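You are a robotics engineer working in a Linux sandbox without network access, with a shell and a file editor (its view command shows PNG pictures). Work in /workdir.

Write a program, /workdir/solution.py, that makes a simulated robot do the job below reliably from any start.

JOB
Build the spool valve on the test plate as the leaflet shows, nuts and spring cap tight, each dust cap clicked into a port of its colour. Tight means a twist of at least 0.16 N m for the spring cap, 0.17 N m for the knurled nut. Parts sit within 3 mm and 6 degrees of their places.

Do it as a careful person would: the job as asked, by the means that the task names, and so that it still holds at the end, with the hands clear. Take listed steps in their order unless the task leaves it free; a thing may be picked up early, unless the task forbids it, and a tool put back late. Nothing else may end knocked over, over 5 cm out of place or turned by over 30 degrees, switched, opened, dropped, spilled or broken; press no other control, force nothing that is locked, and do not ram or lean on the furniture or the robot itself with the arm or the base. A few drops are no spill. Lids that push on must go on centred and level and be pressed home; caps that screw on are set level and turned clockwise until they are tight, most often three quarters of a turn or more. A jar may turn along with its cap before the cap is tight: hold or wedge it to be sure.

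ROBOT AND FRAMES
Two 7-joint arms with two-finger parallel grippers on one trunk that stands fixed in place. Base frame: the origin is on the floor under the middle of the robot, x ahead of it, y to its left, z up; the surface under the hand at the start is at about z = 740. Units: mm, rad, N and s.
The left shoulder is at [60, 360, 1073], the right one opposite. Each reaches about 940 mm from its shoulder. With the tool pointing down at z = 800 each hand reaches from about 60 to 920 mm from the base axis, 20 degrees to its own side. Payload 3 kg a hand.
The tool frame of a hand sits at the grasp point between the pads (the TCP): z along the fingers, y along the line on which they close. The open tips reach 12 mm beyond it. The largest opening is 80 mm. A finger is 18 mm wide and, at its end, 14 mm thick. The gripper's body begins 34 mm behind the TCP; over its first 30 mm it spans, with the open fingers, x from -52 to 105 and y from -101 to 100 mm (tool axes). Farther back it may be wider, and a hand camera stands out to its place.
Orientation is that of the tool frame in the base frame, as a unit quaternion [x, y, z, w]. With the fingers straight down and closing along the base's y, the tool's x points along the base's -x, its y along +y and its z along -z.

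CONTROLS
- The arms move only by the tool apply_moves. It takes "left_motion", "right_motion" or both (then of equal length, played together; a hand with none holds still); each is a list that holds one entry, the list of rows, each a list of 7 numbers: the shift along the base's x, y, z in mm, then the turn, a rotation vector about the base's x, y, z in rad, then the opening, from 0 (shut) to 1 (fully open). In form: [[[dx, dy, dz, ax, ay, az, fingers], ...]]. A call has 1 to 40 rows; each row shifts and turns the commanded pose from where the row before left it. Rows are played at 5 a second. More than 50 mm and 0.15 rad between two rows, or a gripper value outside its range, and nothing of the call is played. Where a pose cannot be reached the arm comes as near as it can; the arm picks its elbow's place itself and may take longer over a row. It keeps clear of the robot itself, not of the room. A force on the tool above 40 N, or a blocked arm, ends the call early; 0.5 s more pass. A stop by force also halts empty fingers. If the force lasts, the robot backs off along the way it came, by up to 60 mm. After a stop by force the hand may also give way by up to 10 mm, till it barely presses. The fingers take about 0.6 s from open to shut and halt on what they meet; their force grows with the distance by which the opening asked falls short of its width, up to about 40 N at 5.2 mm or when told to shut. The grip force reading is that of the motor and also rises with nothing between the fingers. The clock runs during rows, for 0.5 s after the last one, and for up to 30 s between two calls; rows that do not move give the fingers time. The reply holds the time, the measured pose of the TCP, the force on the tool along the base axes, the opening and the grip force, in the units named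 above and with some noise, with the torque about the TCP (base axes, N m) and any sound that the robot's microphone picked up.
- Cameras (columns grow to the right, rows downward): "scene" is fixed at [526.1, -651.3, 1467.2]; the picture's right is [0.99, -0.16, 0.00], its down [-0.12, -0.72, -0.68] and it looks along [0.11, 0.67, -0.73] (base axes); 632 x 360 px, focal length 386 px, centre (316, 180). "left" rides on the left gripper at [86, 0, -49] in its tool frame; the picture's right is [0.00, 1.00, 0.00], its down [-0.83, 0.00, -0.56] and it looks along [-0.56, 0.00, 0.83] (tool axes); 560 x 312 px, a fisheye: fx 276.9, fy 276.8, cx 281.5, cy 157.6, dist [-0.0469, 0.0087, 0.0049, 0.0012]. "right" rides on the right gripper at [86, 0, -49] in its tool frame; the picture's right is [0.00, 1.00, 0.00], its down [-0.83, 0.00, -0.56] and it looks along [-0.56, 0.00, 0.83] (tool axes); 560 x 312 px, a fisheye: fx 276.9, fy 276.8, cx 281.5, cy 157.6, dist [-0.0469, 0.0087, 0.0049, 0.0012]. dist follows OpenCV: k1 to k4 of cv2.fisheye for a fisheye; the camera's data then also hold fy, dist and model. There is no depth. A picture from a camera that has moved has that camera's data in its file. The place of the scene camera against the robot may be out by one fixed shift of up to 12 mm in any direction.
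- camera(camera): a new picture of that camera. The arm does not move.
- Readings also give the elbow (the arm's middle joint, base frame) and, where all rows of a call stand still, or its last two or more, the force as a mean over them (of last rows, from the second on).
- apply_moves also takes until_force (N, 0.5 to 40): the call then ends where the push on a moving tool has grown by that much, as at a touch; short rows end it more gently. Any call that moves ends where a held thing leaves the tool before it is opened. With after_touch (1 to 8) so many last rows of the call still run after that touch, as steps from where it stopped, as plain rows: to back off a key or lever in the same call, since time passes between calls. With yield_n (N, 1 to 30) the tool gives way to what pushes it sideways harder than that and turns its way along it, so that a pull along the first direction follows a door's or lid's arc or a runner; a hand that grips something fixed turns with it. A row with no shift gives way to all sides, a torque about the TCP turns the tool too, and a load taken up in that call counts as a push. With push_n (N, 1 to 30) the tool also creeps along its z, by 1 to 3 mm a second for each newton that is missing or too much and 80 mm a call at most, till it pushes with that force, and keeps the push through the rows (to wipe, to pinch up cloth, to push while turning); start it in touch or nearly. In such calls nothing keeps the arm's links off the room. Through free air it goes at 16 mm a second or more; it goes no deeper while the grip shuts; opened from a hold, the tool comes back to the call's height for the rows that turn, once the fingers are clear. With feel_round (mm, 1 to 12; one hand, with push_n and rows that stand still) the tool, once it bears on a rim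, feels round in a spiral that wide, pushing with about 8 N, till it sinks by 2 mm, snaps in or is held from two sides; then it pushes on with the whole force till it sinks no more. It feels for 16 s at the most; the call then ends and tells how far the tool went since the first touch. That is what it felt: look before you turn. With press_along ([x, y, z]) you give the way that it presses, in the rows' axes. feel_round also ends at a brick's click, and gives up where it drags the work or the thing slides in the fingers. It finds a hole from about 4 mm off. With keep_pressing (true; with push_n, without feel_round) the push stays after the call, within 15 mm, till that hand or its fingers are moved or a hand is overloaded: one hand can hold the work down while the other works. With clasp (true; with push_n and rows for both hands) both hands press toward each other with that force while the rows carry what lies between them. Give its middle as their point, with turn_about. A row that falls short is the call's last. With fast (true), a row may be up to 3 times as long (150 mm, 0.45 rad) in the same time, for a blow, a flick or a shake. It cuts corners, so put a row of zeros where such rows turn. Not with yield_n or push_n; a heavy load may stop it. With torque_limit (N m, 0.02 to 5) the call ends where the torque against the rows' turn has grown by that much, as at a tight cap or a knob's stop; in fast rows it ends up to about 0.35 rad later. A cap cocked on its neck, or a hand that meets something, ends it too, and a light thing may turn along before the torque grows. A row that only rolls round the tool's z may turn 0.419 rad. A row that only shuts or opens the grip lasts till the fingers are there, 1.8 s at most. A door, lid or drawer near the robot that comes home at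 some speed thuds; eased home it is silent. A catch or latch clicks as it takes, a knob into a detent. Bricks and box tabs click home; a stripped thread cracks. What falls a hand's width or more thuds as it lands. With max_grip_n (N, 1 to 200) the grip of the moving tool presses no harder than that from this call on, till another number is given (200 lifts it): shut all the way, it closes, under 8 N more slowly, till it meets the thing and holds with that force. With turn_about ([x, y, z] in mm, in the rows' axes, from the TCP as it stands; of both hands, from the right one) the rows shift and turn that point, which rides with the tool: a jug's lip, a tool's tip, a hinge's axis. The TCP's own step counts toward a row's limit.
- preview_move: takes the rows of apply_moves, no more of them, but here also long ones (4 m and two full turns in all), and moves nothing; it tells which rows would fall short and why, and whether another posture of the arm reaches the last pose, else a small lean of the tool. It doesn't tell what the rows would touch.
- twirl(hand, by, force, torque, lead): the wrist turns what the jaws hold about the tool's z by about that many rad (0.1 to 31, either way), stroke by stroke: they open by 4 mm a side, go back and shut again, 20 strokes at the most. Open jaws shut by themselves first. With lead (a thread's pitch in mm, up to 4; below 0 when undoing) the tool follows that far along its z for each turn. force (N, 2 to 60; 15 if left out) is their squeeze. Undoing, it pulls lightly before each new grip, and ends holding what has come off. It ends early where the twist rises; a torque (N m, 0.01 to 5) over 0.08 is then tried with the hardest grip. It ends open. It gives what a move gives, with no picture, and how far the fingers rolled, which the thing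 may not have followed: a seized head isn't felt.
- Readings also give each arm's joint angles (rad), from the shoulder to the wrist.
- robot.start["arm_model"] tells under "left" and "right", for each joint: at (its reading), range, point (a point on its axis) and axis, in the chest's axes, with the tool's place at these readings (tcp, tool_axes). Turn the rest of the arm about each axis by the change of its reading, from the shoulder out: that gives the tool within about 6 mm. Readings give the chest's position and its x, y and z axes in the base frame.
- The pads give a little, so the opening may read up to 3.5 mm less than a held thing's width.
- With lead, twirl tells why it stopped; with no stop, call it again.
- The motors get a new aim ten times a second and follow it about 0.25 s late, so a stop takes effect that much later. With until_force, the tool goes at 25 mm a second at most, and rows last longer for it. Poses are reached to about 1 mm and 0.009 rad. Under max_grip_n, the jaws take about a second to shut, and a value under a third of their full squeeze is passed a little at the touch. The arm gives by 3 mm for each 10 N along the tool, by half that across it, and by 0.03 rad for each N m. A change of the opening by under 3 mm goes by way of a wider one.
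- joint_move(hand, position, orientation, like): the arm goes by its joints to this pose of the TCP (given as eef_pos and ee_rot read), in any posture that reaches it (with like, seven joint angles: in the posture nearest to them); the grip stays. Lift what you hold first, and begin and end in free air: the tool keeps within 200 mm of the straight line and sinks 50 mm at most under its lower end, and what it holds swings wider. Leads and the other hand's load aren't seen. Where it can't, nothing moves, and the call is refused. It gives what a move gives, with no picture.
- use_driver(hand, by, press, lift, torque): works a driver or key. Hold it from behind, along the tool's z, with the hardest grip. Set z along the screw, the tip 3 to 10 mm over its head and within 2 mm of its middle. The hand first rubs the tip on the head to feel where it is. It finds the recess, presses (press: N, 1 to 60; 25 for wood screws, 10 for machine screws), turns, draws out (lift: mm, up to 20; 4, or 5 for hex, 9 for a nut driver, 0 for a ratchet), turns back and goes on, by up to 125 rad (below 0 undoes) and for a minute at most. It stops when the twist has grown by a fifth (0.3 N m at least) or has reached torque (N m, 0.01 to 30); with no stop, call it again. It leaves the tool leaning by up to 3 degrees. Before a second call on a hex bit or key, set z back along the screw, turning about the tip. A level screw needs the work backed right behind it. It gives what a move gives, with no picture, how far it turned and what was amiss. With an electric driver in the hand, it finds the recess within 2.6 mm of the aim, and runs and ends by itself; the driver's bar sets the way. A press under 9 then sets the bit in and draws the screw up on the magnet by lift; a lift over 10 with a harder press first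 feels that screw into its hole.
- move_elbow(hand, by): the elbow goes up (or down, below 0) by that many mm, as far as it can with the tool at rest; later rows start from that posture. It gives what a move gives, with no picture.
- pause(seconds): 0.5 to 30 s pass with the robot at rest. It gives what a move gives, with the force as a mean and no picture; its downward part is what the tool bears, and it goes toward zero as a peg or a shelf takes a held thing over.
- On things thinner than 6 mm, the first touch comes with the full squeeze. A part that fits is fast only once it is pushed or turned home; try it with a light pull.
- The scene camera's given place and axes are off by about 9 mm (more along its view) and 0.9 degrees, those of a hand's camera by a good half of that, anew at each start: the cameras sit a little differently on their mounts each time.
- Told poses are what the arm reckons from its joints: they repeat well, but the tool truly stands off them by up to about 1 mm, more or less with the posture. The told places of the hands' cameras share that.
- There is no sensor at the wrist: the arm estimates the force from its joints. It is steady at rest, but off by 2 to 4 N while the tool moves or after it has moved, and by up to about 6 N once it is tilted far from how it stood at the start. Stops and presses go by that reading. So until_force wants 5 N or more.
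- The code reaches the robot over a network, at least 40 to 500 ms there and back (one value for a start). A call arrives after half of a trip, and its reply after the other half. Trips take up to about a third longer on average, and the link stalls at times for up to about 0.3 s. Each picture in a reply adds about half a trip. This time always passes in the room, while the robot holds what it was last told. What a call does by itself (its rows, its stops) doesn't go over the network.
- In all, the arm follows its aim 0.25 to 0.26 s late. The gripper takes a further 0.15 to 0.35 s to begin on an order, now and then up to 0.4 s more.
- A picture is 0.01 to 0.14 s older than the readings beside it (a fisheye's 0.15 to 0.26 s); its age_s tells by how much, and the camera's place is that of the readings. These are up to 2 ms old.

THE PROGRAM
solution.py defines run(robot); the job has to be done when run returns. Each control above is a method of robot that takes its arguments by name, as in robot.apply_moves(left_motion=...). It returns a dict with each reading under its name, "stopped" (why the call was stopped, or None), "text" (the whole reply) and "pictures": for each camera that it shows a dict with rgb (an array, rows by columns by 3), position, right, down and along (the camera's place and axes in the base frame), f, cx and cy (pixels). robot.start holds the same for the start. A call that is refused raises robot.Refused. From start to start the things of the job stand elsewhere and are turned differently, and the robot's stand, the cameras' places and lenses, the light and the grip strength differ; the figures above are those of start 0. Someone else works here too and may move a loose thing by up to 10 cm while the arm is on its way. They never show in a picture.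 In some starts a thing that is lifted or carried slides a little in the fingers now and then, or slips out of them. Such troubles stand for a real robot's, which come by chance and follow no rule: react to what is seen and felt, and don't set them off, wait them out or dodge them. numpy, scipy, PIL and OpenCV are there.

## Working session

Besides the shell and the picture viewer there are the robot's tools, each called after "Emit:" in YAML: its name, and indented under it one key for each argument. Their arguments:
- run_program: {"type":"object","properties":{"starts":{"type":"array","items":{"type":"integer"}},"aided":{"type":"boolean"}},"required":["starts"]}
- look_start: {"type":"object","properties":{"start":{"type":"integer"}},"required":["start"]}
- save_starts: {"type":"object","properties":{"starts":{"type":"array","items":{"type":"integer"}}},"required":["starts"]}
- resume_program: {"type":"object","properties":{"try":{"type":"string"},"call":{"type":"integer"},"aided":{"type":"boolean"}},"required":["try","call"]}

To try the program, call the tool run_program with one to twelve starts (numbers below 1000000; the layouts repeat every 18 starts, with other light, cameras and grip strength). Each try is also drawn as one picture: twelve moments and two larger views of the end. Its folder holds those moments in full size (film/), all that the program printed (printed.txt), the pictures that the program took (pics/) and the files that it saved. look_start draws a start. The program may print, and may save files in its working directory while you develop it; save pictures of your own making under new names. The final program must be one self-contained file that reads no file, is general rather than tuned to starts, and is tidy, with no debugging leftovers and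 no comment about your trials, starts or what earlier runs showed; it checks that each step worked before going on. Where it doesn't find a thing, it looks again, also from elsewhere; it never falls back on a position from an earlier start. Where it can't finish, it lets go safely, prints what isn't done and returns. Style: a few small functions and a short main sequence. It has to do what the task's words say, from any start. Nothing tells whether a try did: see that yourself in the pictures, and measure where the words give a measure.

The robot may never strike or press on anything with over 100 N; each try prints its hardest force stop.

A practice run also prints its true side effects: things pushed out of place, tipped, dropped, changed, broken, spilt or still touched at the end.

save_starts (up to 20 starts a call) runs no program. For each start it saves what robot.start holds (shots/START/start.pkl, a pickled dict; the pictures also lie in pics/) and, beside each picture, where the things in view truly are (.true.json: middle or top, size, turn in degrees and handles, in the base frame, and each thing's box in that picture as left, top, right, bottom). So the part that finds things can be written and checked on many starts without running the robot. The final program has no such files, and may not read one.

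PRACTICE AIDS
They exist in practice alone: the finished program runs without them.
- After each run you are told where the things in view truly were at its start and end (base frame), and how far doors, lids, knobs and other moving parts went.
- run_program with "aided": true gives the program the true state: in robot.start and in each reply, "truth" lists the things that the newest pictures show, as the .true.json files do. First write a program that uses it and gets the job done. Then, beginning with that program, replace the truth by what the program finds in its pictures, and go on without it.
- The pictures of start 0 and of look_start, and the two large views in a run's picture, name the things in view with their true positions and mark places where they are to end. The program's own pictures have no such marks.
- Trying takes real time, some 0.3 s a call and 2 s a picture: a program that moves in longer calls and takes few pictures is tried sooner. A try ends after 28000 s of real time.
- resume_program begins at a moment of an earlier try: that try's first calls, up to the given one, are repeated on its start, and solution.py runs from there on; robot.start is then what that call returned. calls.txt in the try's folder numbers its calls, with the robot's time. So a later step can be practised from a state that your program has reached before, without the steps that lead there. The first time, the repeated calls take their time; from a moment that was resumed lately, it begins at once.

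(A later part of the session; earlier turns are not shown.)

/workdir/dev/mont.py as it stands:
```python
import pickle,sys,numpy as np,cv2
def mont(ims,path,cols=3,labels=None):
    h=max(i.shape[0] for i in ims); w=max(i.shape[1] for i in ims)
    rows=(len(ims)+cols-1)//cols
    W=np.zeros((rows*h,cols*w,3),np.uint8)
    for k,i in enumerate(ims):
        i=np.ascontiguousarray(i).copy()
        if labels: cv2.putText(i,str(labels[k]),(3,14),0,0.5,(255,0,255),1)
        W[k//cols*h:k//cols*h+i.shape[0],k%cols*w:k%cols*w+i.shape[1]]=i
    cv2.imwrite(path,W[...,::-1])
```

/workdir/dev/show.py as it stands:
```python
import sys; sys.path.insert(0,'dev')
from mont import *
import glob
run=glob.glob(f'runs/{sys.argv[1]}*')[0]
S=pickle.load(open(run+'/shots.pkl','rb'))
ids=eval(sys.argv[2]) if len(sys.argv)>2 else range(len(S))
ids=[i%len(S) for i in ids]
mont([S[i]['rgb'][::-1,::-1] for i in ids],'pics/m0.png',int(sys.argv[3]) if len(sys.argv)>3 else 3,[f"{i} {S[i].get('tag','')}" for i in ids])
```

Emit:
resume_program:
  try: "011_start0"
  call: 397
  aided: true

```text
start 0: the program ran to its end; ended at 715 s after 74 calls; force stops 1, the hardest at 40 N; side effects: none; picture: runs/012_start0/film.png
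truly, at the start (base frame, mm): valve body middle [733.0, 188.0, 779.0], turned 119.0 degrees; bronze sleeve middle [547.0, 187.0, 784.0], turned 90.0 degrees; passed spool middle [635.0, 191.0, 790.0], turned -74.0 degrees; spring seat middle [765.0, 2.0, 750.0], turned 171.0 degrees; coil spring middle [463.0, -40.0, 753.0], turned -114.0 degrees; spring cap middle [717.0, -289.0, 775.0], turned -52.0 degrees; knurled nut middle [647.0, -223.0, 748.0], turned 160.0 degrees; knurled nut middle [461.0, -223.0, 748.0], turned 9.0 degrees; red dust cap middle [686.0, -380.0, 751.0], turned -99.0 degrees; yellow dust cap middle [724.0, -87.0, 751.0], turned -162.0 degrees; yellow dust cap middle [728.0, -226.0, 751.0], turned 34.0 degrees; green dust cap middle [649.0, -286.0, 751.0], turned -171.0 degrees; plug holder middle [561.0, -305.0, 750.0], turned -90.0 degrees; leaflet middle [934.0, 65.0, 873.0], turned -80.0 degrees
truly, at the end (base frame, mm): valve body middle [650.0, -30.0, 804.0], turned 90.0 degrees; bronze sleeve middle [650.0, -30.0, 809.0], turned 91.0 degrees; passed spool middle [650.0, -30.0, 815.0], turned -65.0 degrees; spring seat middle [651.0, -30.0, 868.0], turned -129.0 degrees; coil spring middle [651.0, -30.0, 883.0], turned -75.0 degrees; spring cap middle [650.0, -30.0, 868.0], turned -11.0 degrees; knurled nut middle [647.0, -223.0, 748.0], turned 160.0 degrees; knurled nut middle [651.0, -88.0, 783.0], turned -129.0 degrees; red dust cap middle [581.0, 45.0, 767.0], turned -100.0 degrees; yellow dust cap middle [724.0, -87.0, 751.0], turned -162.0 degrees; yellow dust cap middle [581.0, -5.0, 767.0], turned -15.0 degrees; green dust cap middle [649.0, -286.0, 751.0], turned -171.0 degrees; plug holder middle [561.0, -305.0, 750.0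], turned -90.0 degrees; leaflet middle [934.0, 65.0, 873.0], turned -80.0 degrees
ar: 1, the hardest at 40 N', "stopped in row 3 (right hand): the force on the tool changed by as much as was asked; the commanded pose now lies on the row's line, as far along as the tool got"]
679.8 r lower [581.2  45.6 781.6] [ -0.6 -15.3  -0.1] F [-7.4, -10.0, 24.0] T [0.07, 0.33, 0.33] w 18.7 40.0 
  foot [-69.59  76.25  -9.  ]
['chest position: [-0.5, -0.3, 1073.0]', 'chest axes: [[1.0, 0.0, 0.0007], [0.0, 1.0, 0.0002], [-0.0007, -0.0002, 1.0]]', 'stops so far: 1, the hardest at 40 N']
[('red dust cap', [581.0, 45.0, 767.0], -100.0, 0)]
681.9 r open [581.3  45.5 781.6] [ -0.5 -15.2  -0.1] F [-0.2, -1.5, 0.1] T [0.08, 0.16, 0.32] w 33.7 0.1 
[('red dust cap', [581.0, 45.0, 767.0], -100.0, 0)]
697.8 r at plug[-0.2  -0.15  0.02] [ 727.6 -226.1  765.7] [50.9 -9.5 11.5] F [1.2, -1.8, -2.1] T [0.29, 0.08, 0.19] w 39.7 0.0 
698.9 r shut [ 727.5 -226.9  765.8] [50.9 -9.5 11.5] F [1.8, -1.0, -1.5] T [0.2, 0.06, 0.22] w 18.7 39.7 
705.5 r hover[ 0.14 -0.03  0.6 ] [579.9  -5.1 799.4] [ -0.4 -15.1  -0. ] F [0.8, -1.1, -0.6] T [0.2, 0.18, 0.3] w 18.7 40.1 
708.4 r lower [579.2  -4.6 781.9] [ -0.5 -14.9  -0.1] F [1.0, -0.9, -2.2] T [0.26, 0.21, 0.34] w 18.7 39.9 ['heard: snap', "stopped in row 5 (right hand): the force on the tool changed by as much as was asked; 's line, as far along as t"]
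  foot [-70.4   26.04  -8.9 ]
709.6 r lower [579.3  -4.7 781.9] [ -0.3 -15.1   0.3] F [-2.5, -1.3, -1.2] T [0.12, 0.07, 0.15] w 18.7 40.0 ["stopped in row 3 (right hand): the force on the tool changed by as much as was asked; 's line, as far along as t"]
  foot [-70.24  26.08  -8.9 ]
['chest axes: [[1.0, 0.0, 0.0001], [0.0, 1.0, 0.0001], [-0.0001, -0.0001, 1.0]]', 'stops so far: 1, the hardest at 40 N', "stopped in row 3 (right hand): the force on the tool changed by as much as was asked; the commanded pose now lies on the row's line, as far along as the tool got"]
710.8 r lower [579.3  -4.6 781.8] [ -0.3 -15.3   0.1] F [-9.4, -7.5, 23.7] T [0.14, 0.29, 0.38] w 18.7 40.1 
  foot [-70.14  26.08  -8.99]
['chest position: [-0.7, 0.1, 1073.0]', 'chest axes: [[1.0, 0.0, 0.0007], [0.0, 1.0, 0.0001], [-0.0007, -0.0001, 1.0]]', 'stops so far: 1, the hardest at 40 N']
[('yellow dust cap', [724.0, -87.0, 751.0], -162.0, 0), ('yellow dust cap', [581.0, -5.0, 767.0], -15.0, 0)]
712.3 r open [579.3  -4.7 781.8] [ -0.3 -15.3   0.2] F [1.1, -1.7, -0.4] T [0.18, 0.12, 0.32] w 33.7 0.2 
[('yellow dust cap', [724.0, -87.0, 751.0], -162.0, 0), ('yellow dust cap', [581.0, -5.0, 767.0], -15.0, 0)]
```

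```bash
cd /workdir; cut -c1-330 runs/012_start0/printed.txt | head -26; python3 dev/show.py 012 "[0,2,3,5,6]"
```

```text
597.0 r twirl [650.3 -29.6 898.8] [70.6 -0.6  0.1] F [-0.1, -1.8, 1.6] T [0.21, -0.11, 0.14] w 66.5 0.0 ['fingers rolled: 12.008', 'strokes: 6']
[('spring cap', [650.0, -30.0, 870.0], 21.0, 0)]
641.0 r twirl [650.4 -29.1 896.8] [66.2 -0.3 -0.2] F [0.8, -0.5, -1.2] T [0.12, 0.08, 0.11] w 65.8 0.2 ['fingers rolled: 6.859', 'strokes: 5', 'stopped: the twist at the wrist rose to the torque asked for']
[('spring cap', [650.0, -30.0, 868.0], -9.0, 0)]
647.0 r lim 0.4 [650.6 -29.1 896.5] [52.  -0.2 -0.4] F [1.8, -0.6, 0.0] T [0.01, 0.37, 0.09] w 43.8 39.9 ['stopped in row 3 (right hand): the torque grew by the amount asked; the commanded pose is now the measured one']
[('spring cap', [650.0, -30.0, 868.0], -12.0, 0)]
648.1 r lim 0.6 [650.6 -29.2 896.5] [50.9 -0.1 -0.5] F [1.3, -2.0, 0.7] T [0.2, 0.38, -0.18] w 43.9 40.2 ['stopped in row 3 (right hand): the torque grew by the amount asked; the commanded pose is now the measured one']
[('spring cap', [650.0, -30.0, 868.0], -11.0, 0)]
663.8 r at plug[ 0.34 -0.31  0.02] [ 686.2 -380.2  765.7] [  0.  -15.1   0.1] F [2.9, -2.6, -2.1] T [0.11, 0.44, 0.33] w 39.8 0.1 
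664.9 r shut [ 686.2 -380.2  765.6] [  0.  -15.1   0.1] F [3.1, -2.3, -2.4] T [0.09, 0.35, 0.22] w 18.7 40.3 
674.5 r hover[ 0.2  -0.02 -0.5 ] [581.7  44.9 798.1] [ -0.5 -15.1  -0.2] F [-0.1, -2.5, -0.2] T [0.14, 0.02, 0.36] w 18.7 39.5 
677.4 r lower [581.4  45.3 782.9] [ -0.6 -15.1  -0.2] F [1.6, -2.7, 0.8] T [0.15, 0.39, 0.34] w 18.7 40.1 ["stopped in row 5 (right hand): the force on the tool changed by as much as was asked; 's line, as far along as t"]
  foot [-69.49  75.9   -7.7 ]
678.6 r lower [581.2  45.5 781.6] [ -0.5 -15.1  -0.2] F [0.6, -2.7, 0.1] T [0.15, 0.1, 0.41] w 18.7 40.0 ['heard: snap', "stopped in row 3 (right hand): the force on the tool changed by as much as was asked; 's line, as far along as t"]
  foot [-69.69  76.1   -9.  ]
['heard: snap', 'stops so far: 1, the hardest at 40 N', "stopped in row 3 (right hand): the force on the tool changed by as much as was asked; the commanded pose now lies on the row's line, as far along as the tool got"]
679.8 r lower [581.2  45.6 781.6] [ -0.6 -15.3  -0.1] F [-7.4, -10.0, 24.0] T [0.07, 0.33, 0.33] w 18.7 40.0 
  foot [-69.59  76.25  -9.  ]
['chest position: [-0.5, -0.3, 1073.0]', 'chest axes: [[1.0, 0.0, 0.0007], [0.0, 1.0, 0.0002], [-0.0007, -0.0002, 1.0]]', 'stops so far: 1, the hardest at 40 N']
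[('red dust cap', [581.0, 45.0, 767.0], -100.0, 0)]
681.9 r open [581.3  45.5 781.6] [ -0.5 -15.2  -0.1] F [-0.2, -1.5, 0.1] T [0.08, 0.16, 0.32] w 33.7 0.1 
[('red dust cap', [581.0, 45.0, 767.0], -100.0, 0)]
697.8 r at plug[-0.2  -0.15  0.02] [ 727.6 -226.1  765.7] [50.9 -9.5 11.5] F [1.2, -1.8, -2.1] T [0.29, 0.08, 0.19] w 39.7 0.0 
698.9 r shut [ 727.5 -226.9  765.8] [50.9 -9.5 11.5] F [1.8, -1.0, -1.5] T [0.2, 0.06, 0.22] w 18.7 39.7 
705.5 r hover[ 0.14 -0.03  0.6 ] [579.9  -5.1 799.4] [ -0.4 -15.1  -0. ] F [0.8, -1.1, -0.6] T [0.2, 0.18, 0.3] w 18.7 40.1 
708.4 r lower [579.2  -4.6 781.9] [ -0.5 -14.9  -0.1] F [1.0, -0.9, -2.2] T [0.26, 0.21, 0.34] w 18.7 39.9 ['heard: snap', "stopped in row 5 (right hand): the force on the tool changed by as much as was asked; 's line, as far along as t"]
```

```bash
cd /workdir; ls; ls dev runs; wc -l dev/*.py; cat dev/cam.py dev/lib1.py
```

```text
dev
pics
runs
shots
solution.py
start0
dev:
base.py
cam.py
e1.py
e2.py
e3.py
e4.py
e5.py
e6.py
e7.py
e8.py
e9.py
fit0.pkl
fit1.py
g1.py
g2.py
g3.py
g4.py
g5.py
lib1.py
lib2.py
mont.py
show.py
t1.py
t2.py

runs:
002_start8
003_start0
004_start0
005_start0
006_start0
007_start0
008_start0
009_start0
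010_start0
011_start0
012_start0
   22 dev/base.py
   51 dev/cam.py
   18 dev/e1.py
   59 dev/e2.py
   47 dev/e3.py
    9 dev/e4.py
    8 dev/e5.py
   11 dev/e6.py
   17 dev/e7.py
   13 dev/e8.py
   21 dev/e9.py
   99 dev/fit1.py
   18 dev/g1.py
   46 dev/g2.py
   23 dev/g3.py
   14 dev/g4.py
   25 dev/g5.py
  121 dev/lib1.py
   24 dev/lib2.py
   10 dev/mont.py
    8 dev/show.py
   16 dev/t1.py
   25 dev/t2.py
  705 total
import numpy as np, cv2, pickle
from scipy.spatial.transform import Rotation as Rot
from scipy.optimize import least_squares
from scipy.ndimage import map_coordinates
class View:
    def __init__(s, p, mount=np.zeros(6)):
        s.p=p; s.rgb=p['rgb']; s.set(mount)
    def set(s,m):
        p=s.p
        A=np.array([p['right'],p['down'],p['along']],float).T
        u,_,vt=np.linalg.svd(A); A=u@vt
        s.c=np.array(p['position'])+A@m[:3]
        s.A=A@Rot.from_rotvec(m[3:]).as_matrix()
        return s
    def proj(s,P):
        p=s.p
        q=(np.asarray(P,float)-s.c)@s.A
        r=np.hypot(q[...,0],q[...,1])+1e-9
        if 'dist' in p:
            t=np.arctan2(r,q[...,2]); k=p['dist']; t2=t*t
            d=t*(1+t2*(k[0]+t2*(k[1]+t2*(k[2]+t2*k[3]))))/r
        else: d=1/q[...,2]
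        return np.stack([p['f']*d*q[...,0]+p['cx'],p.get('fy',p['f'])*d*q[...,1]+p['cy']],-1)
    def ray(s,uv):
        p=s.p; uv=np.asarray(uv,float)
        x=(uv[...,0]-p['cx'])/p['f']; y=(uv[...,1]-p['cy'])/p.get('fy',p['f'])
        d=np.hypot(x,y)+1e-9
        if 'dist' in p:
            k=p['dist']; t=d.copy()
            for _ in range(8):
                t2=t*t; t=d/(1+t2*(k[0]+t2*(k[1]+t2*(k[2]+t2*k[3]))))
        else: t=np.arctan(d)
        return np.stack([np.sin(t)*x/d,np.sin(t)*y/d,np.cos(t)],-1)@s.A.T
    def hit(s,uv,z):
        r=s.ray(uv); return s.c+r*((z-s.c[2])/r[...,2])[...,None]
    def sample(s,uv,img=None):
        img=s.rgb if img is None else img
        uv=uv.astype(np.float32); sh=uv.shape[:-1]
        uv=uv.reshape(-1,sh[-1],2)
        o=cv2.remap(img.astype(np.float32),uv[...,0],uv[...,1],cv2.INTER_LINEAR)
        return o.reshape(*sh,-1)
    def ortho(s,x0,x1,y0,y1,z,k=4):
        X,Y=np.meshgrid(np.arange(x1,x0,-1/k),np.arange(y1,y0,-1/k),indexing='ij')
        return s.sample(s.proj(np.stack([X,Y,X*0+z],-1))).clip(0,255).astype(np.uint8)
    def side(s,c,w,z0,z1,k=5):
        d=np.array(c[:2])-s.c[:2]; d/=np.linalg.norm(d); l=np.array([d[1],-d[0]])
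        Z,U=np.meshgrid(np.arange(z1,z0,-1/k),np.arange(-w,w,1/k),indexing='ij')
        return s.sample(s.proj(np.stack([c[0]+U*l[0],c[1]+U*l[1],Z],-1))).clip(0,255).astype(np.uint8)
def circle(c,r,n=48):
    a=np.arange(n)*2*np.pi/n
    return np.array(c)+r*np.stack([np.cos(a),np.sin(a),0*a],-1)
import pickle, os
DOWN = Rot.from_quat([0, 1, 0, 0])
np.set_printoptions(precision=2, suppress=True, linewidth=170)
def down(yaw=0, pitch=0):
    return Rot.from_euler('z', yaw, degrees=True) * Rot.from_euler('y', -pitch, degrees=True) * DOWN
def ring_blobs(v):
    hsv=cv2.cvtColor(v.rgb,cv2.COLOR_RGB2HSV)
    m=((hsv[...,1]>80)&(hsv[...,2]>45)).astype(np.uint8)
    cs,hi=cv2.findContours(m,cv2.RETR_CCOMP,cv2.CHAIN_APPROX_NONE)
    out=[]
    for c,h in zip(cs,hi[0]):
        if h[3]<0 and len(c)>30 and h[2]>=0:
            P=v.hit(c[:,0].astype(float),765)
            ce=(P.max(0)+P.min(0))/2
            r=np.linalg.norm(P-ce,axis=1)
            if r.std()<1 and 11.5<r.mean()<16: out.append(ce)
    return sorted(out,key=lambda o:-o[1])
def ring_centre(v,c,r,w,dark=False):
    for it in range(2):
        n=48; P=circle(c,r,n); uv=v.proj(P); T=v.proj(P+np.cross([0,0,1],P-c)*0.01)-uv
        N=np.stack([T[:,1],-T[:,0]],-1); N/=np.linalg.norm(N,axis=1,keepdims=True)
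        t=np.arange(-w,w+.01,.25)
        prof=v.sample(uv[:,None]+N[:,None]*t[None,:,None])
        if dark: g=prof.sum(2); g=g.max(1,keepdims=True)-g; tt=t
        else: g=np.linalg.norm(prof[:,4:]-prof[:,:-4],axis=2); tt=t[2:-2]
        wt=np.maximum(g-0.5*g.max(1,keepdims=True),0)
        P=v.hit(uv+N*((wt*tt).sum(1)/(wt.sum(1)+1e-9))[:,None],c[2])
        f=least_squares(lambda x:np.linalg.norm(P[:,:2]-x[:2],axis=1)-x[2],[c[0],c[1],r],loss='soft_l1',f_scale=.1)
        c=np.array([*f.x[:2],c[2]]); w=min(w,3)
    return v.proj(c)
class Hand:
    def __init__(s, rig, name):
        s.rig=rig; s.robot=rig.robot; s.h=name; s.mount=np.zeros(6); s.g=min(1,rig.r[name+'_grip_width']/80)
    def get(s,k): return s.rig.r[s.h+'_'+k]
    @property
    def pos(s): return np.array(s.get('eef_pos'),float)
    @property
    def rot(s): return Rot.from_quat(s.get('ee_rot'))
    @property
    def force(s): return np.array(s.get('ft_force'))
    def log(s,tag):
        r=s.rig.r
        extra=[l for l in r['text'].split('\n') if not l.startswith(('t:','left_','right_','chest','stops so far','left joints','right joints'))]
        e=(s.rot*DOWN.inv()).as_euler('zyx',degrees=True)
        print(f"{r['t']:.1f} {s.h[0]} {tag}",s.pos,e.round(1),'F',s.get('ft_force'),'T',s.get('torque'),'w',s.get('grip_width'),s.get('finger_force'),extra and [e[:150].replace('the commanded pose now lies on the row','') for e in extra] or '')
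    def play(s,rows,tag=None,**kw):
        s.rig.r=s.robot.apply_moves(**{s.h+'_motion':[[[float(x) for x in r] for r in rows]]},**kw)
        if tag or s.rig.r['stopped']: s.log(tag)
        return s.rig.r
    def go(s,p,R=None,step=45,tag=None,**kw):
        R=s.rot if R is None else R
        d=np.array(p,float)-s.pos; w=(R*s.rot.inv()).as_rotvec()
        n=int(max(1,np.ceil(np.linalg.norm(d)/step),np.ceil(np.linalg.norm(w)/.14)))
        rows=[list(d/n)+list(w/n)+[s.g]]*n
        for i in range(0,n,40): s.play(rows[i:i+40],tag,**kw)
    def exact(s,p,R,tag=None):
        s.go(p,R,step=15)
        for i in range(3):
            if np.linalg.norm((s.pos-p)[:2])<.35: break
            s.go(p,R)
        if tag: s.log(tag+str(s.pos-p))
    def over(s,p,R,z=930):
        s.go([*s.pos[:2],max(z,s.pos[2])])
        s.go([p[0],p[1],max(z,p[2])],R)
    def grip(s,w,tag=None,**kw):
        s.g=w/80; s.play([[0]*6+[s.g]],tag,**kw)
    def wait(s,t=.5,tag=None):
        s.rig.r=s.robot.pause(seconds=t)
        if tag: s.log(tag)
    def look(s,tag=''):
        s.wait()
        r=s.robot.camera(camera=s.h); p=dict(r['pictures'][s.h]); p.update(tag=tag,hand=s.h,tcp=s.pos,quat=s.rot.as_quat(),mount=s.mount.copy(),truth=r.get('truth'),width=s.get('grip_width'))
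        s.rig.shots.append(p)
        for t in r.get('truth') or []: s.rig.seen.append(t)
        return View(p,s.mount)
    def view(s,tgt,yaw,pitch,dist,tag=''):
        R=down(yaw,pitch); tcp=np.array(tgt)-R.apply([-0.5627,0,0.8266])*dist-R.apply([86,0,-49])
        if np.linalg.norm(tcp[:2]-s.pos[:2])>60: s.over(tcp,R)
        s.go(tcp,R); return s.look(tag)
    def at(s,x,y,z):
        return s.origin+Rot.from_euler('z',s.yaw,degrees=True).apply([x,y,z])
    def calibrate(s,guess):
        v=s.view(guess,0,0,300,'cal0'); b=ring_blobs(v); print(b)
        assert len(b)==4
        d=b[0]-b[3]; s.yaw=np.degrees(np.arctan2(-d[0],d[1])); s.origin=np.mean(b,0); s.origin=s.at(70,0,0)
        M=np.array([[-70,75,0],[-70,25,0],[-70,-25,0],[-70,-75,0],[0,0,0.]]); obs=[]
        sg=1 if s.h=='right' else -1
        x=np.r_[np.zeros(6),s.origin,s.yaw]
        for yaw,pitch,dist in ((0,0,190),(-45,0,190),(45,0,190),(90,0,200),(0,-22,180),(0,15,180)):
            v=s.view(s.at(-45,0,0),s.yaw+sg*yaw,pitch,dist,'cal')
            b=ring_blobs(v)
            for k,m in enumerate(M):
                c=s.at(*m)
                if k<4:
                    if not b: continue
                    c2=min(b,key=lambda q:np.linalg.norm(q-c))
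                    if np.linalg.norm(c2-c)>15: continue
                    sh=c2-c; sh[2]=0
                obs.append((v,k,ring_centre(v,c+sh,13.4 if k<4 else 13.2,3 if k<4 else 4,k==4)))
            def res(x):
                s.origin=x[6:9]; s.yaw=x[9]
                for v in {o[0] for o in obs}: v.set(x[:6]*[1,1,1,.01,.01,.01])
                return np.concatenate([v.proj(s.at(*M[k]))-uv for v,k,uv in obs]+[x[:6]*[.1,.1,.1,.5,.5,.5]])
            f=least_squares(res,x,loss='soft_l1',f_scale=.5); x=f.x; res(x); s.mount=x[:6]*[1,1,1,.01,.01,.01]
            print(s.h,len(obs),x,f.fun[:-6].std())
class Rig:
    def __init__(s,robot):
        s.robot=robot; s.r=robot.start; s.shots=[]; s.seen=list(robot.start.get('truth') or [])
        s.L=Hand(s,'left'); s.R=Hand(s,'right')
    def truth(s,name): return [t for t in s.seen if t['name']==name]
    def save(s):
        pickle.dump(s.shots,open('shots.pkl','wb'))
        pickle.dump({h.h:(h.mount,h.origin,h.yaw) for h in (s.L,s.R) if hasattr(h,'origin')},open('cal.pkl','wb'))
    def load(s,path):
        d=pickle.load(open(path,'rb'))
        for h in (s.L,s.R): h.mount,h.origin,h.yaw=d[h.h]
def park(h): h.over([430,400 if h.h=='left' else -400,1050],down())
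def run(robot):
    g=Rig(robot)
    try: main(g)
    finally: g.save()
```

```bash
cd /workdir; cat dev/fit1.py dev/lib2.py; cat dev/show.py dev/mont.py
```

```text
def cyl(r, z0, z1, x=0, y=0): return ('cyl', np.array([x, y, (z0 + z1) / 2]), np.array([r, r, (z1 - z0) / 2]))
def box(x0, x1, y0, y1, z0, z1): return ('box', np.array([x0 + x1, y0 + y1, z0 + z1]) / 2, np.array([x1 - x0, y1 - y0, z1 - z0]) / 2)
SOLIDS = dict(
    body=[box(-22, 22, -72, 72, 0, 8), box(-22, 22, -22, 22, 8, 68), cyl(17.7, 68, 77.5)],
    nut=[cyl(12.2, 4, 16), cyl(9, 0, 4)],
    sleeve=[cyl(13.8, 0.5, 87.5)],
    spool=[cyl(11, 1, 98.5)],
    seat=[cyl(14.4, 0, 11), cyl(6.3, 11, 18.5)],
    spring=[cyl(9.9, 0.5, 25.7)],
    cap=[cyl(21, 0, 45), cyl(21.7, 45, 67.5)],
    plug=[cyl(9.7, 9, 22), cyl(5.7, 0, 9)])
MARKS = dict(body=[(0, 58, 8, 4.3), (0, -58, 8, 4.3), (0, 0, 78, 14.5)], nut=[(0, 0, 16, 4.2)], sleeve=[(0, 0, 88, 11.5)],
             spool=[(0, 0, 100, 5)], spring=[(0, 0, 26, 7)])
class Thing:
    def __init__(s, kind, pos, rot=Rot.identity(), solids=None):
        s.kind, s.pos, s.rot = kind, np.array(pos, float), rot
        s.solids = solids or SOLIDS[kind]
    def world(s, P): return np.asarray(P, float) @ s.rot.as_matrix().T + s.pos
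    def local(s, P): return (P - s.pos) @ s.rot.as_matrix()
    def distance(s, P):
        Q = s.local(P); best = np.inf
        for form, mid, half in s.solids:
            d = np.abs(Q - mid)
            d = d - half if form == 'box' else np.stack([np.hypot(d[..., 0], d[..., 1]), d[..., 2]], -1) - half[1:]
            best = np.minimum(best, np.linalg.norm(np.maximum(d, 0), axis=-1) + np.minimum(d.max(-1), 0))
        return best
    def outline(s, eye, others=()):
        e = s.local(eye); pts, tan = [], []
        def line(a, b):
            n = int(np.clip(np.linalg.norm(b - a) / 2, 2, 20)); pts.append(a + np.outer((np.arange(n) + .5) / n, b - a)); tan.append(np.tile((b - a) / np.linalg.norm(b - a), (n, 1)))
        def ring(c, r):
            P = circle([0, 0, 0], 1, int(np.clip(3 * r, 20, 48))); pts.append(c + r * P); tan.append(np.cross([0, 0, 1], P))
        for form, mid, half in s.solids:
            up = np.array([0, 0, half[2]])
            if form == 'cyl':
                ring(mid + up, half[0]); ring(mid - up, half[0])
                d = e - mid; b = np.arccos(min(1, half[0] / np.hypot(d[0], d[1])))
                for a in np.arctan2(d[1], d[0]) + np.array([b, -b]):
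                    p = mid + half[0] * np.array([np.cos(a), np.sin(a), 0]); line(p - up, p + up)
            else:
                for k in range(3):
                    for u in ((1, 1), (1, -1), (-1, 1), (-1, -1)):
                        line(mid + half * np.insert(u, k, -1), mid + half * np.insert(u, k, 1))
        for *c, r in MARKS.get(s.kind, []): ring(np.array(c), r)
        P = s.world(np.vstack(pts)); T = s.rot.apply(np.vstack(tan))
        d = eye - P; d /= np.linalg.norm(d, axis=1, keepdims=True)
        ray = P[:, None] + d[:, None] * np.r_[0.7, 1.5:30:1.5, 30:120:4][:, None]
        ok = s.distance(ray).min(1) > -0.15
        for o in others: ok &= o.distance(ray).min(1) > 1.0
        return P[ok], T[ok]
def fingers(pos, rot, width):
    w = width / 2
    return Thing('hand', pos, rot, [b for s in (1, -1) for b in (box(-9, 9, *sorted([s * w, s * (w + 14)]), -7, 12), box(-11, 11, *sorted([s * (w + 8), s * (w + 27)]), -36, -7))])
def slopes(v, blur):
    if not hasattr(v, 'grad'): v.grad = {}
    if blur not in v.grad:
        im = np.log(v.rgb.astype(np.float32) + 12) @ np.array([[.33, .33, .33], [1, -1, 0], [.5, .5, -1]], np.float32).T
        im = cv2.GaussianBlur(im, (0, 0), blur)
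        v.grad[blur] = [cv2.Sobel(im, -1, *o, ksize=1) * blur for o in ((1, 0), (0, 1))]
    return v.grad[blur]
def fit(thing, views, moves, others=(), blurs=(2, 1.2, 0.8)):
    """moves: rows of (shift, turn) at one standard deviation."""
    rng = np.random.default_rng(0); moves = np.array(moves, float); k = len(moves)
    t = Thing(thing.kind, thing.pos, thing.rot); cov = np.eye(k)
    for blur in blurs:
        pivot = t.world(t.solids[0][1]); sets = []
        for v in views:
            P, T = t.outline(v.c, list(others) + v.blockers); uv = v.proj(P); T = v.proj(P + T * .1) - uv
            ok = (uv > 4).all(1) & (uv < np.array(v.rgb.shape[1::-1]) - 5).all(1)
            N = T[ok][:, ::-1] * [1, -1]; sets.append((v, P[ok] - pivot, N / np.linalg.norm(N, axis=1, keepdims=True)))
        sets = [q for q in sets if len(q[1]) > 5]; mean = np.zeros(k)
        if not sets: return t, 0
        for it in range(6):
            X = rng.multivariate_normal(mean, cov, 60 * k + (200 if it == 0 else 0)); X[0] = mean; D = X @ moves
            M = Rot.from_rotvec(D[:, 3:]).as_matrix(); score = []
            for v, P, N in sets:
                uv = v.proj(P @ M.transpose(0, 2, 1) + (pivot + D[:, :3])[:, None]).astype(np.float32)
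                gx, gy = (cv2.remap(g, uv, None, cv2.INTER_LINEAR) for g in slopes(v, blur))
                g = np.linalg.norm(gx * N[:, :1] + gy * N[:, 1:], axis=2); score.append(g / (g + 0.15))
            score = np.hstack(score).mean(1); top = X[np.argsort(-score)[:8 * k]]
            cov = 0.7 * (top - mean).T @ (top - mean) / len(top) + 0.3 * np.cov(top.T) if it else np.cov(top.T) + .02 * cov; mean = top[:4 * k].mean(0)
        D = mean @ moves; R = Rot.from_rotvec(D[3:])
        t.pos = pivot + D[:3] + R.apply(t.pos - pivot); t.rot = R * t.rot
        cov = cov * 2 + np.eye(k) * (0.25 * blur / np.maximum(np.linalg.norm(moves * [1, 1, 1, 25, 25, 25], axis=1), .25 * blur)) ** 2
    return t, score.max()
def slide(s, yaw=0): return [[s, 0, 0, 0, 0, 0], [0, s, 0, 0, 0, 0]] + ([[0, 0, 0, 0, 0, yaw]] if yaw else [])
def in_hand_moves(R, x=2, z=3, tilt=.05, y=.4):
    A = R.as_matrix().T
    return [np.r_[A[0] * x, 0, 0, 0], np.r_[A[2] * z, 0, 0, 0], np.r_[A[1] * y, 0, 0, 0], np.r_[0, 0, 0, A[1] * tilt]]
def as_view(p, m=None):
    v = View(p, p['mount'] if m is None else m); v.blockers = [fingers(p['tcp'], Rot.from_quat(p['quat']), p.get('width', 80))]; return v
def overlay(v, t, half=60, k=3):
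    P, _ = t.outline(v.c, v.blockers); uv = v.proj(P); u = np.round((uv.max(0) + uv.min(0)) / 2); half = max(half, np.ptp(uv, axis=0).max() * .6); k = 180 / half
    M = np.array([[k, 0, -k * (u[0] - half)], [0, k, -k * (u[1] - half)]], float)
    im = cv2.warpAffine(v.rgb, M, (360, 360), flags=cv2.INTER_CUBIC); im = (255 * (im / 255) ** .7).astype(np.uint8)
    for p in uv @ M[:, :2].T + M[:, 2]: cv2.circle(im, tuple(np.round(p).astype(int).tolist()), 1, (255, 0, 255), -1)
    return im[::-1, ::-1]
SOLIDS['plate']=[box(-97.4,37.4,-104.7,104.7,-25,0)]
MARKS['plate']=[(-70,y,0,13.45) for y in (75,25,-25,-75)]
GRIP=dict(body=60,nut=15.5,sleeve=85,spool=100,seat=13.5,spring=22,cap=62,plug=22)
WIDE=dict(body=44,nut=25,sleeve=28,spool=22,seat=29,spring=20,cap=44,plug=20)
def zrot(a): return Rot.from_euler('z',a,degrees=True)
def see(h,tag):
    v=h.look(tag); v.blockers=[fingers(h.pos,h.rot,h.get('grip_width'))]; return v
def fetch(h,kind,xy,yaw,tyaw=0,force=200):
    t=Thing(kind,[*xy,h.origin[2]-25],zrot(tyaw)); R=down(yaw); z=GRIP[kind]; top=max(m[2]+hf[2] for f,m,hf in t.solids)
    h.grip(80); h.over(t.pos+[0,0,top+50],R,960); h.go(t.pos+[0,0,top+50],R)
    v=see(h,kind); t,sc=fit(t,[v],slide(2,.03*(kind=='body'))); print(kind,t.pos,sc)
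    if kind=='body': R=t.rot*DOWN
    h.grip(min(80,WIDE[kind]+24)); h.exact(t.pos+[0,0,z],R,'at '+kind)
    h.grip(0,'shut',max_grip_n=force); v=see(h,kind+' held'); t,sc=fit(t,[v],slide(1,.01*(kind=='body')))
    h.held=Thing(kind,h.rot.inv().apply(t.pos-h.pos),h.rot.inv()*t.rot); print('in hand',h.held.pos,sc)
    h.go([*h.pos[:2],t.pos[2]+z+190 if kind!='body' else 940]); h.log('lifted')
def carried(h): return Thing(h.held.kind,h.pos+h.rot.apply(h.held.pos),h.rot*h.held.rot)
def hover(h,xyz,yaw,others=()):
    R=down(h.yaw+yaw) if h.held.kind!='body' else zrot(h.yaw+yaw)*h.held.rot.inv()
    p=h.at(*xyz)-R.apply(h.held.pos); h.over(p,R,940); h.go(p,R,step=25); h.exact(p,R)
    v=see(h,h.held.kind+' hover'); c=carried(h)
    t,sc=fit(c,[v],in_hand_moves(h.rot,1,1,.02)); print('in hand now',h.rot.inv().apply(t.pos-h.pos),(t.rot*c.rot.inv()).as_rotvec(degrees=True),sc)
    pl,sc=fit(Thing('plate',h.origin,zrot(h.yaw)),[v],slide(1),[c]+[Thing(k,h.at(*q),zrot(h.yaw)) for k,q in others]); print('plate',pl.pos-h.origin,sc)
    p=p+pl.pos-h.origin; h.exact(p,R,'hover'); return p,R
def lower(h,dz,f=8,tag='lower'):
    n=int(np.ceil(dz/4)); r=h.play([[0,0,-dz/n,0,0,0,h.g]]*n,tag,until_force=f); print('  foot',carried(h).pos-h.origin); return r
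import sys; sys.path.insert(0,'dev')
from mont import *
import glob
run=glob.glob(f'runs/{sys.argv[1]}*')[0]
S=pickle.load(open(run+'/shots.pkl','rb'))
ids=eval(sys.argv[2]) if len(sys.argv)>2 else range(len(S))
ids=[i%len(S) for i in ids]
mont([S[i]['rgb'][::-1,::-1] for i in ids],'pics/m0.png',int(sys.argv[3]) if len(sys.argv)>3 else 3,[f"{i} {S[i].get('tag','')}" for i in ids])
import pickle,sys,numpy as np,cv2
def mont(ims,path,cols=3,labels=None):
    h=max(i.shape[0] for i in ims); w=max(i.shape[1] for i in ims)
    rows=(len(ims)+cols-1)//cols
    W=np.zeros((rows*h,cols*w,3),np.uint8)
    for k,i in enumerate(ims):
        i=np.ascontiguousarray(i).copy()
        if labels: cv2.putText(i,str(labels[k]),(3,14),0,0.5,(255,0,255),1)
        W[k//cols*h:k//cols*h+i.shape[0],k%cols*w:k%cols*w+i.shape[1]]=i
    cv2.imwrite(path,W[...,::-1])
```

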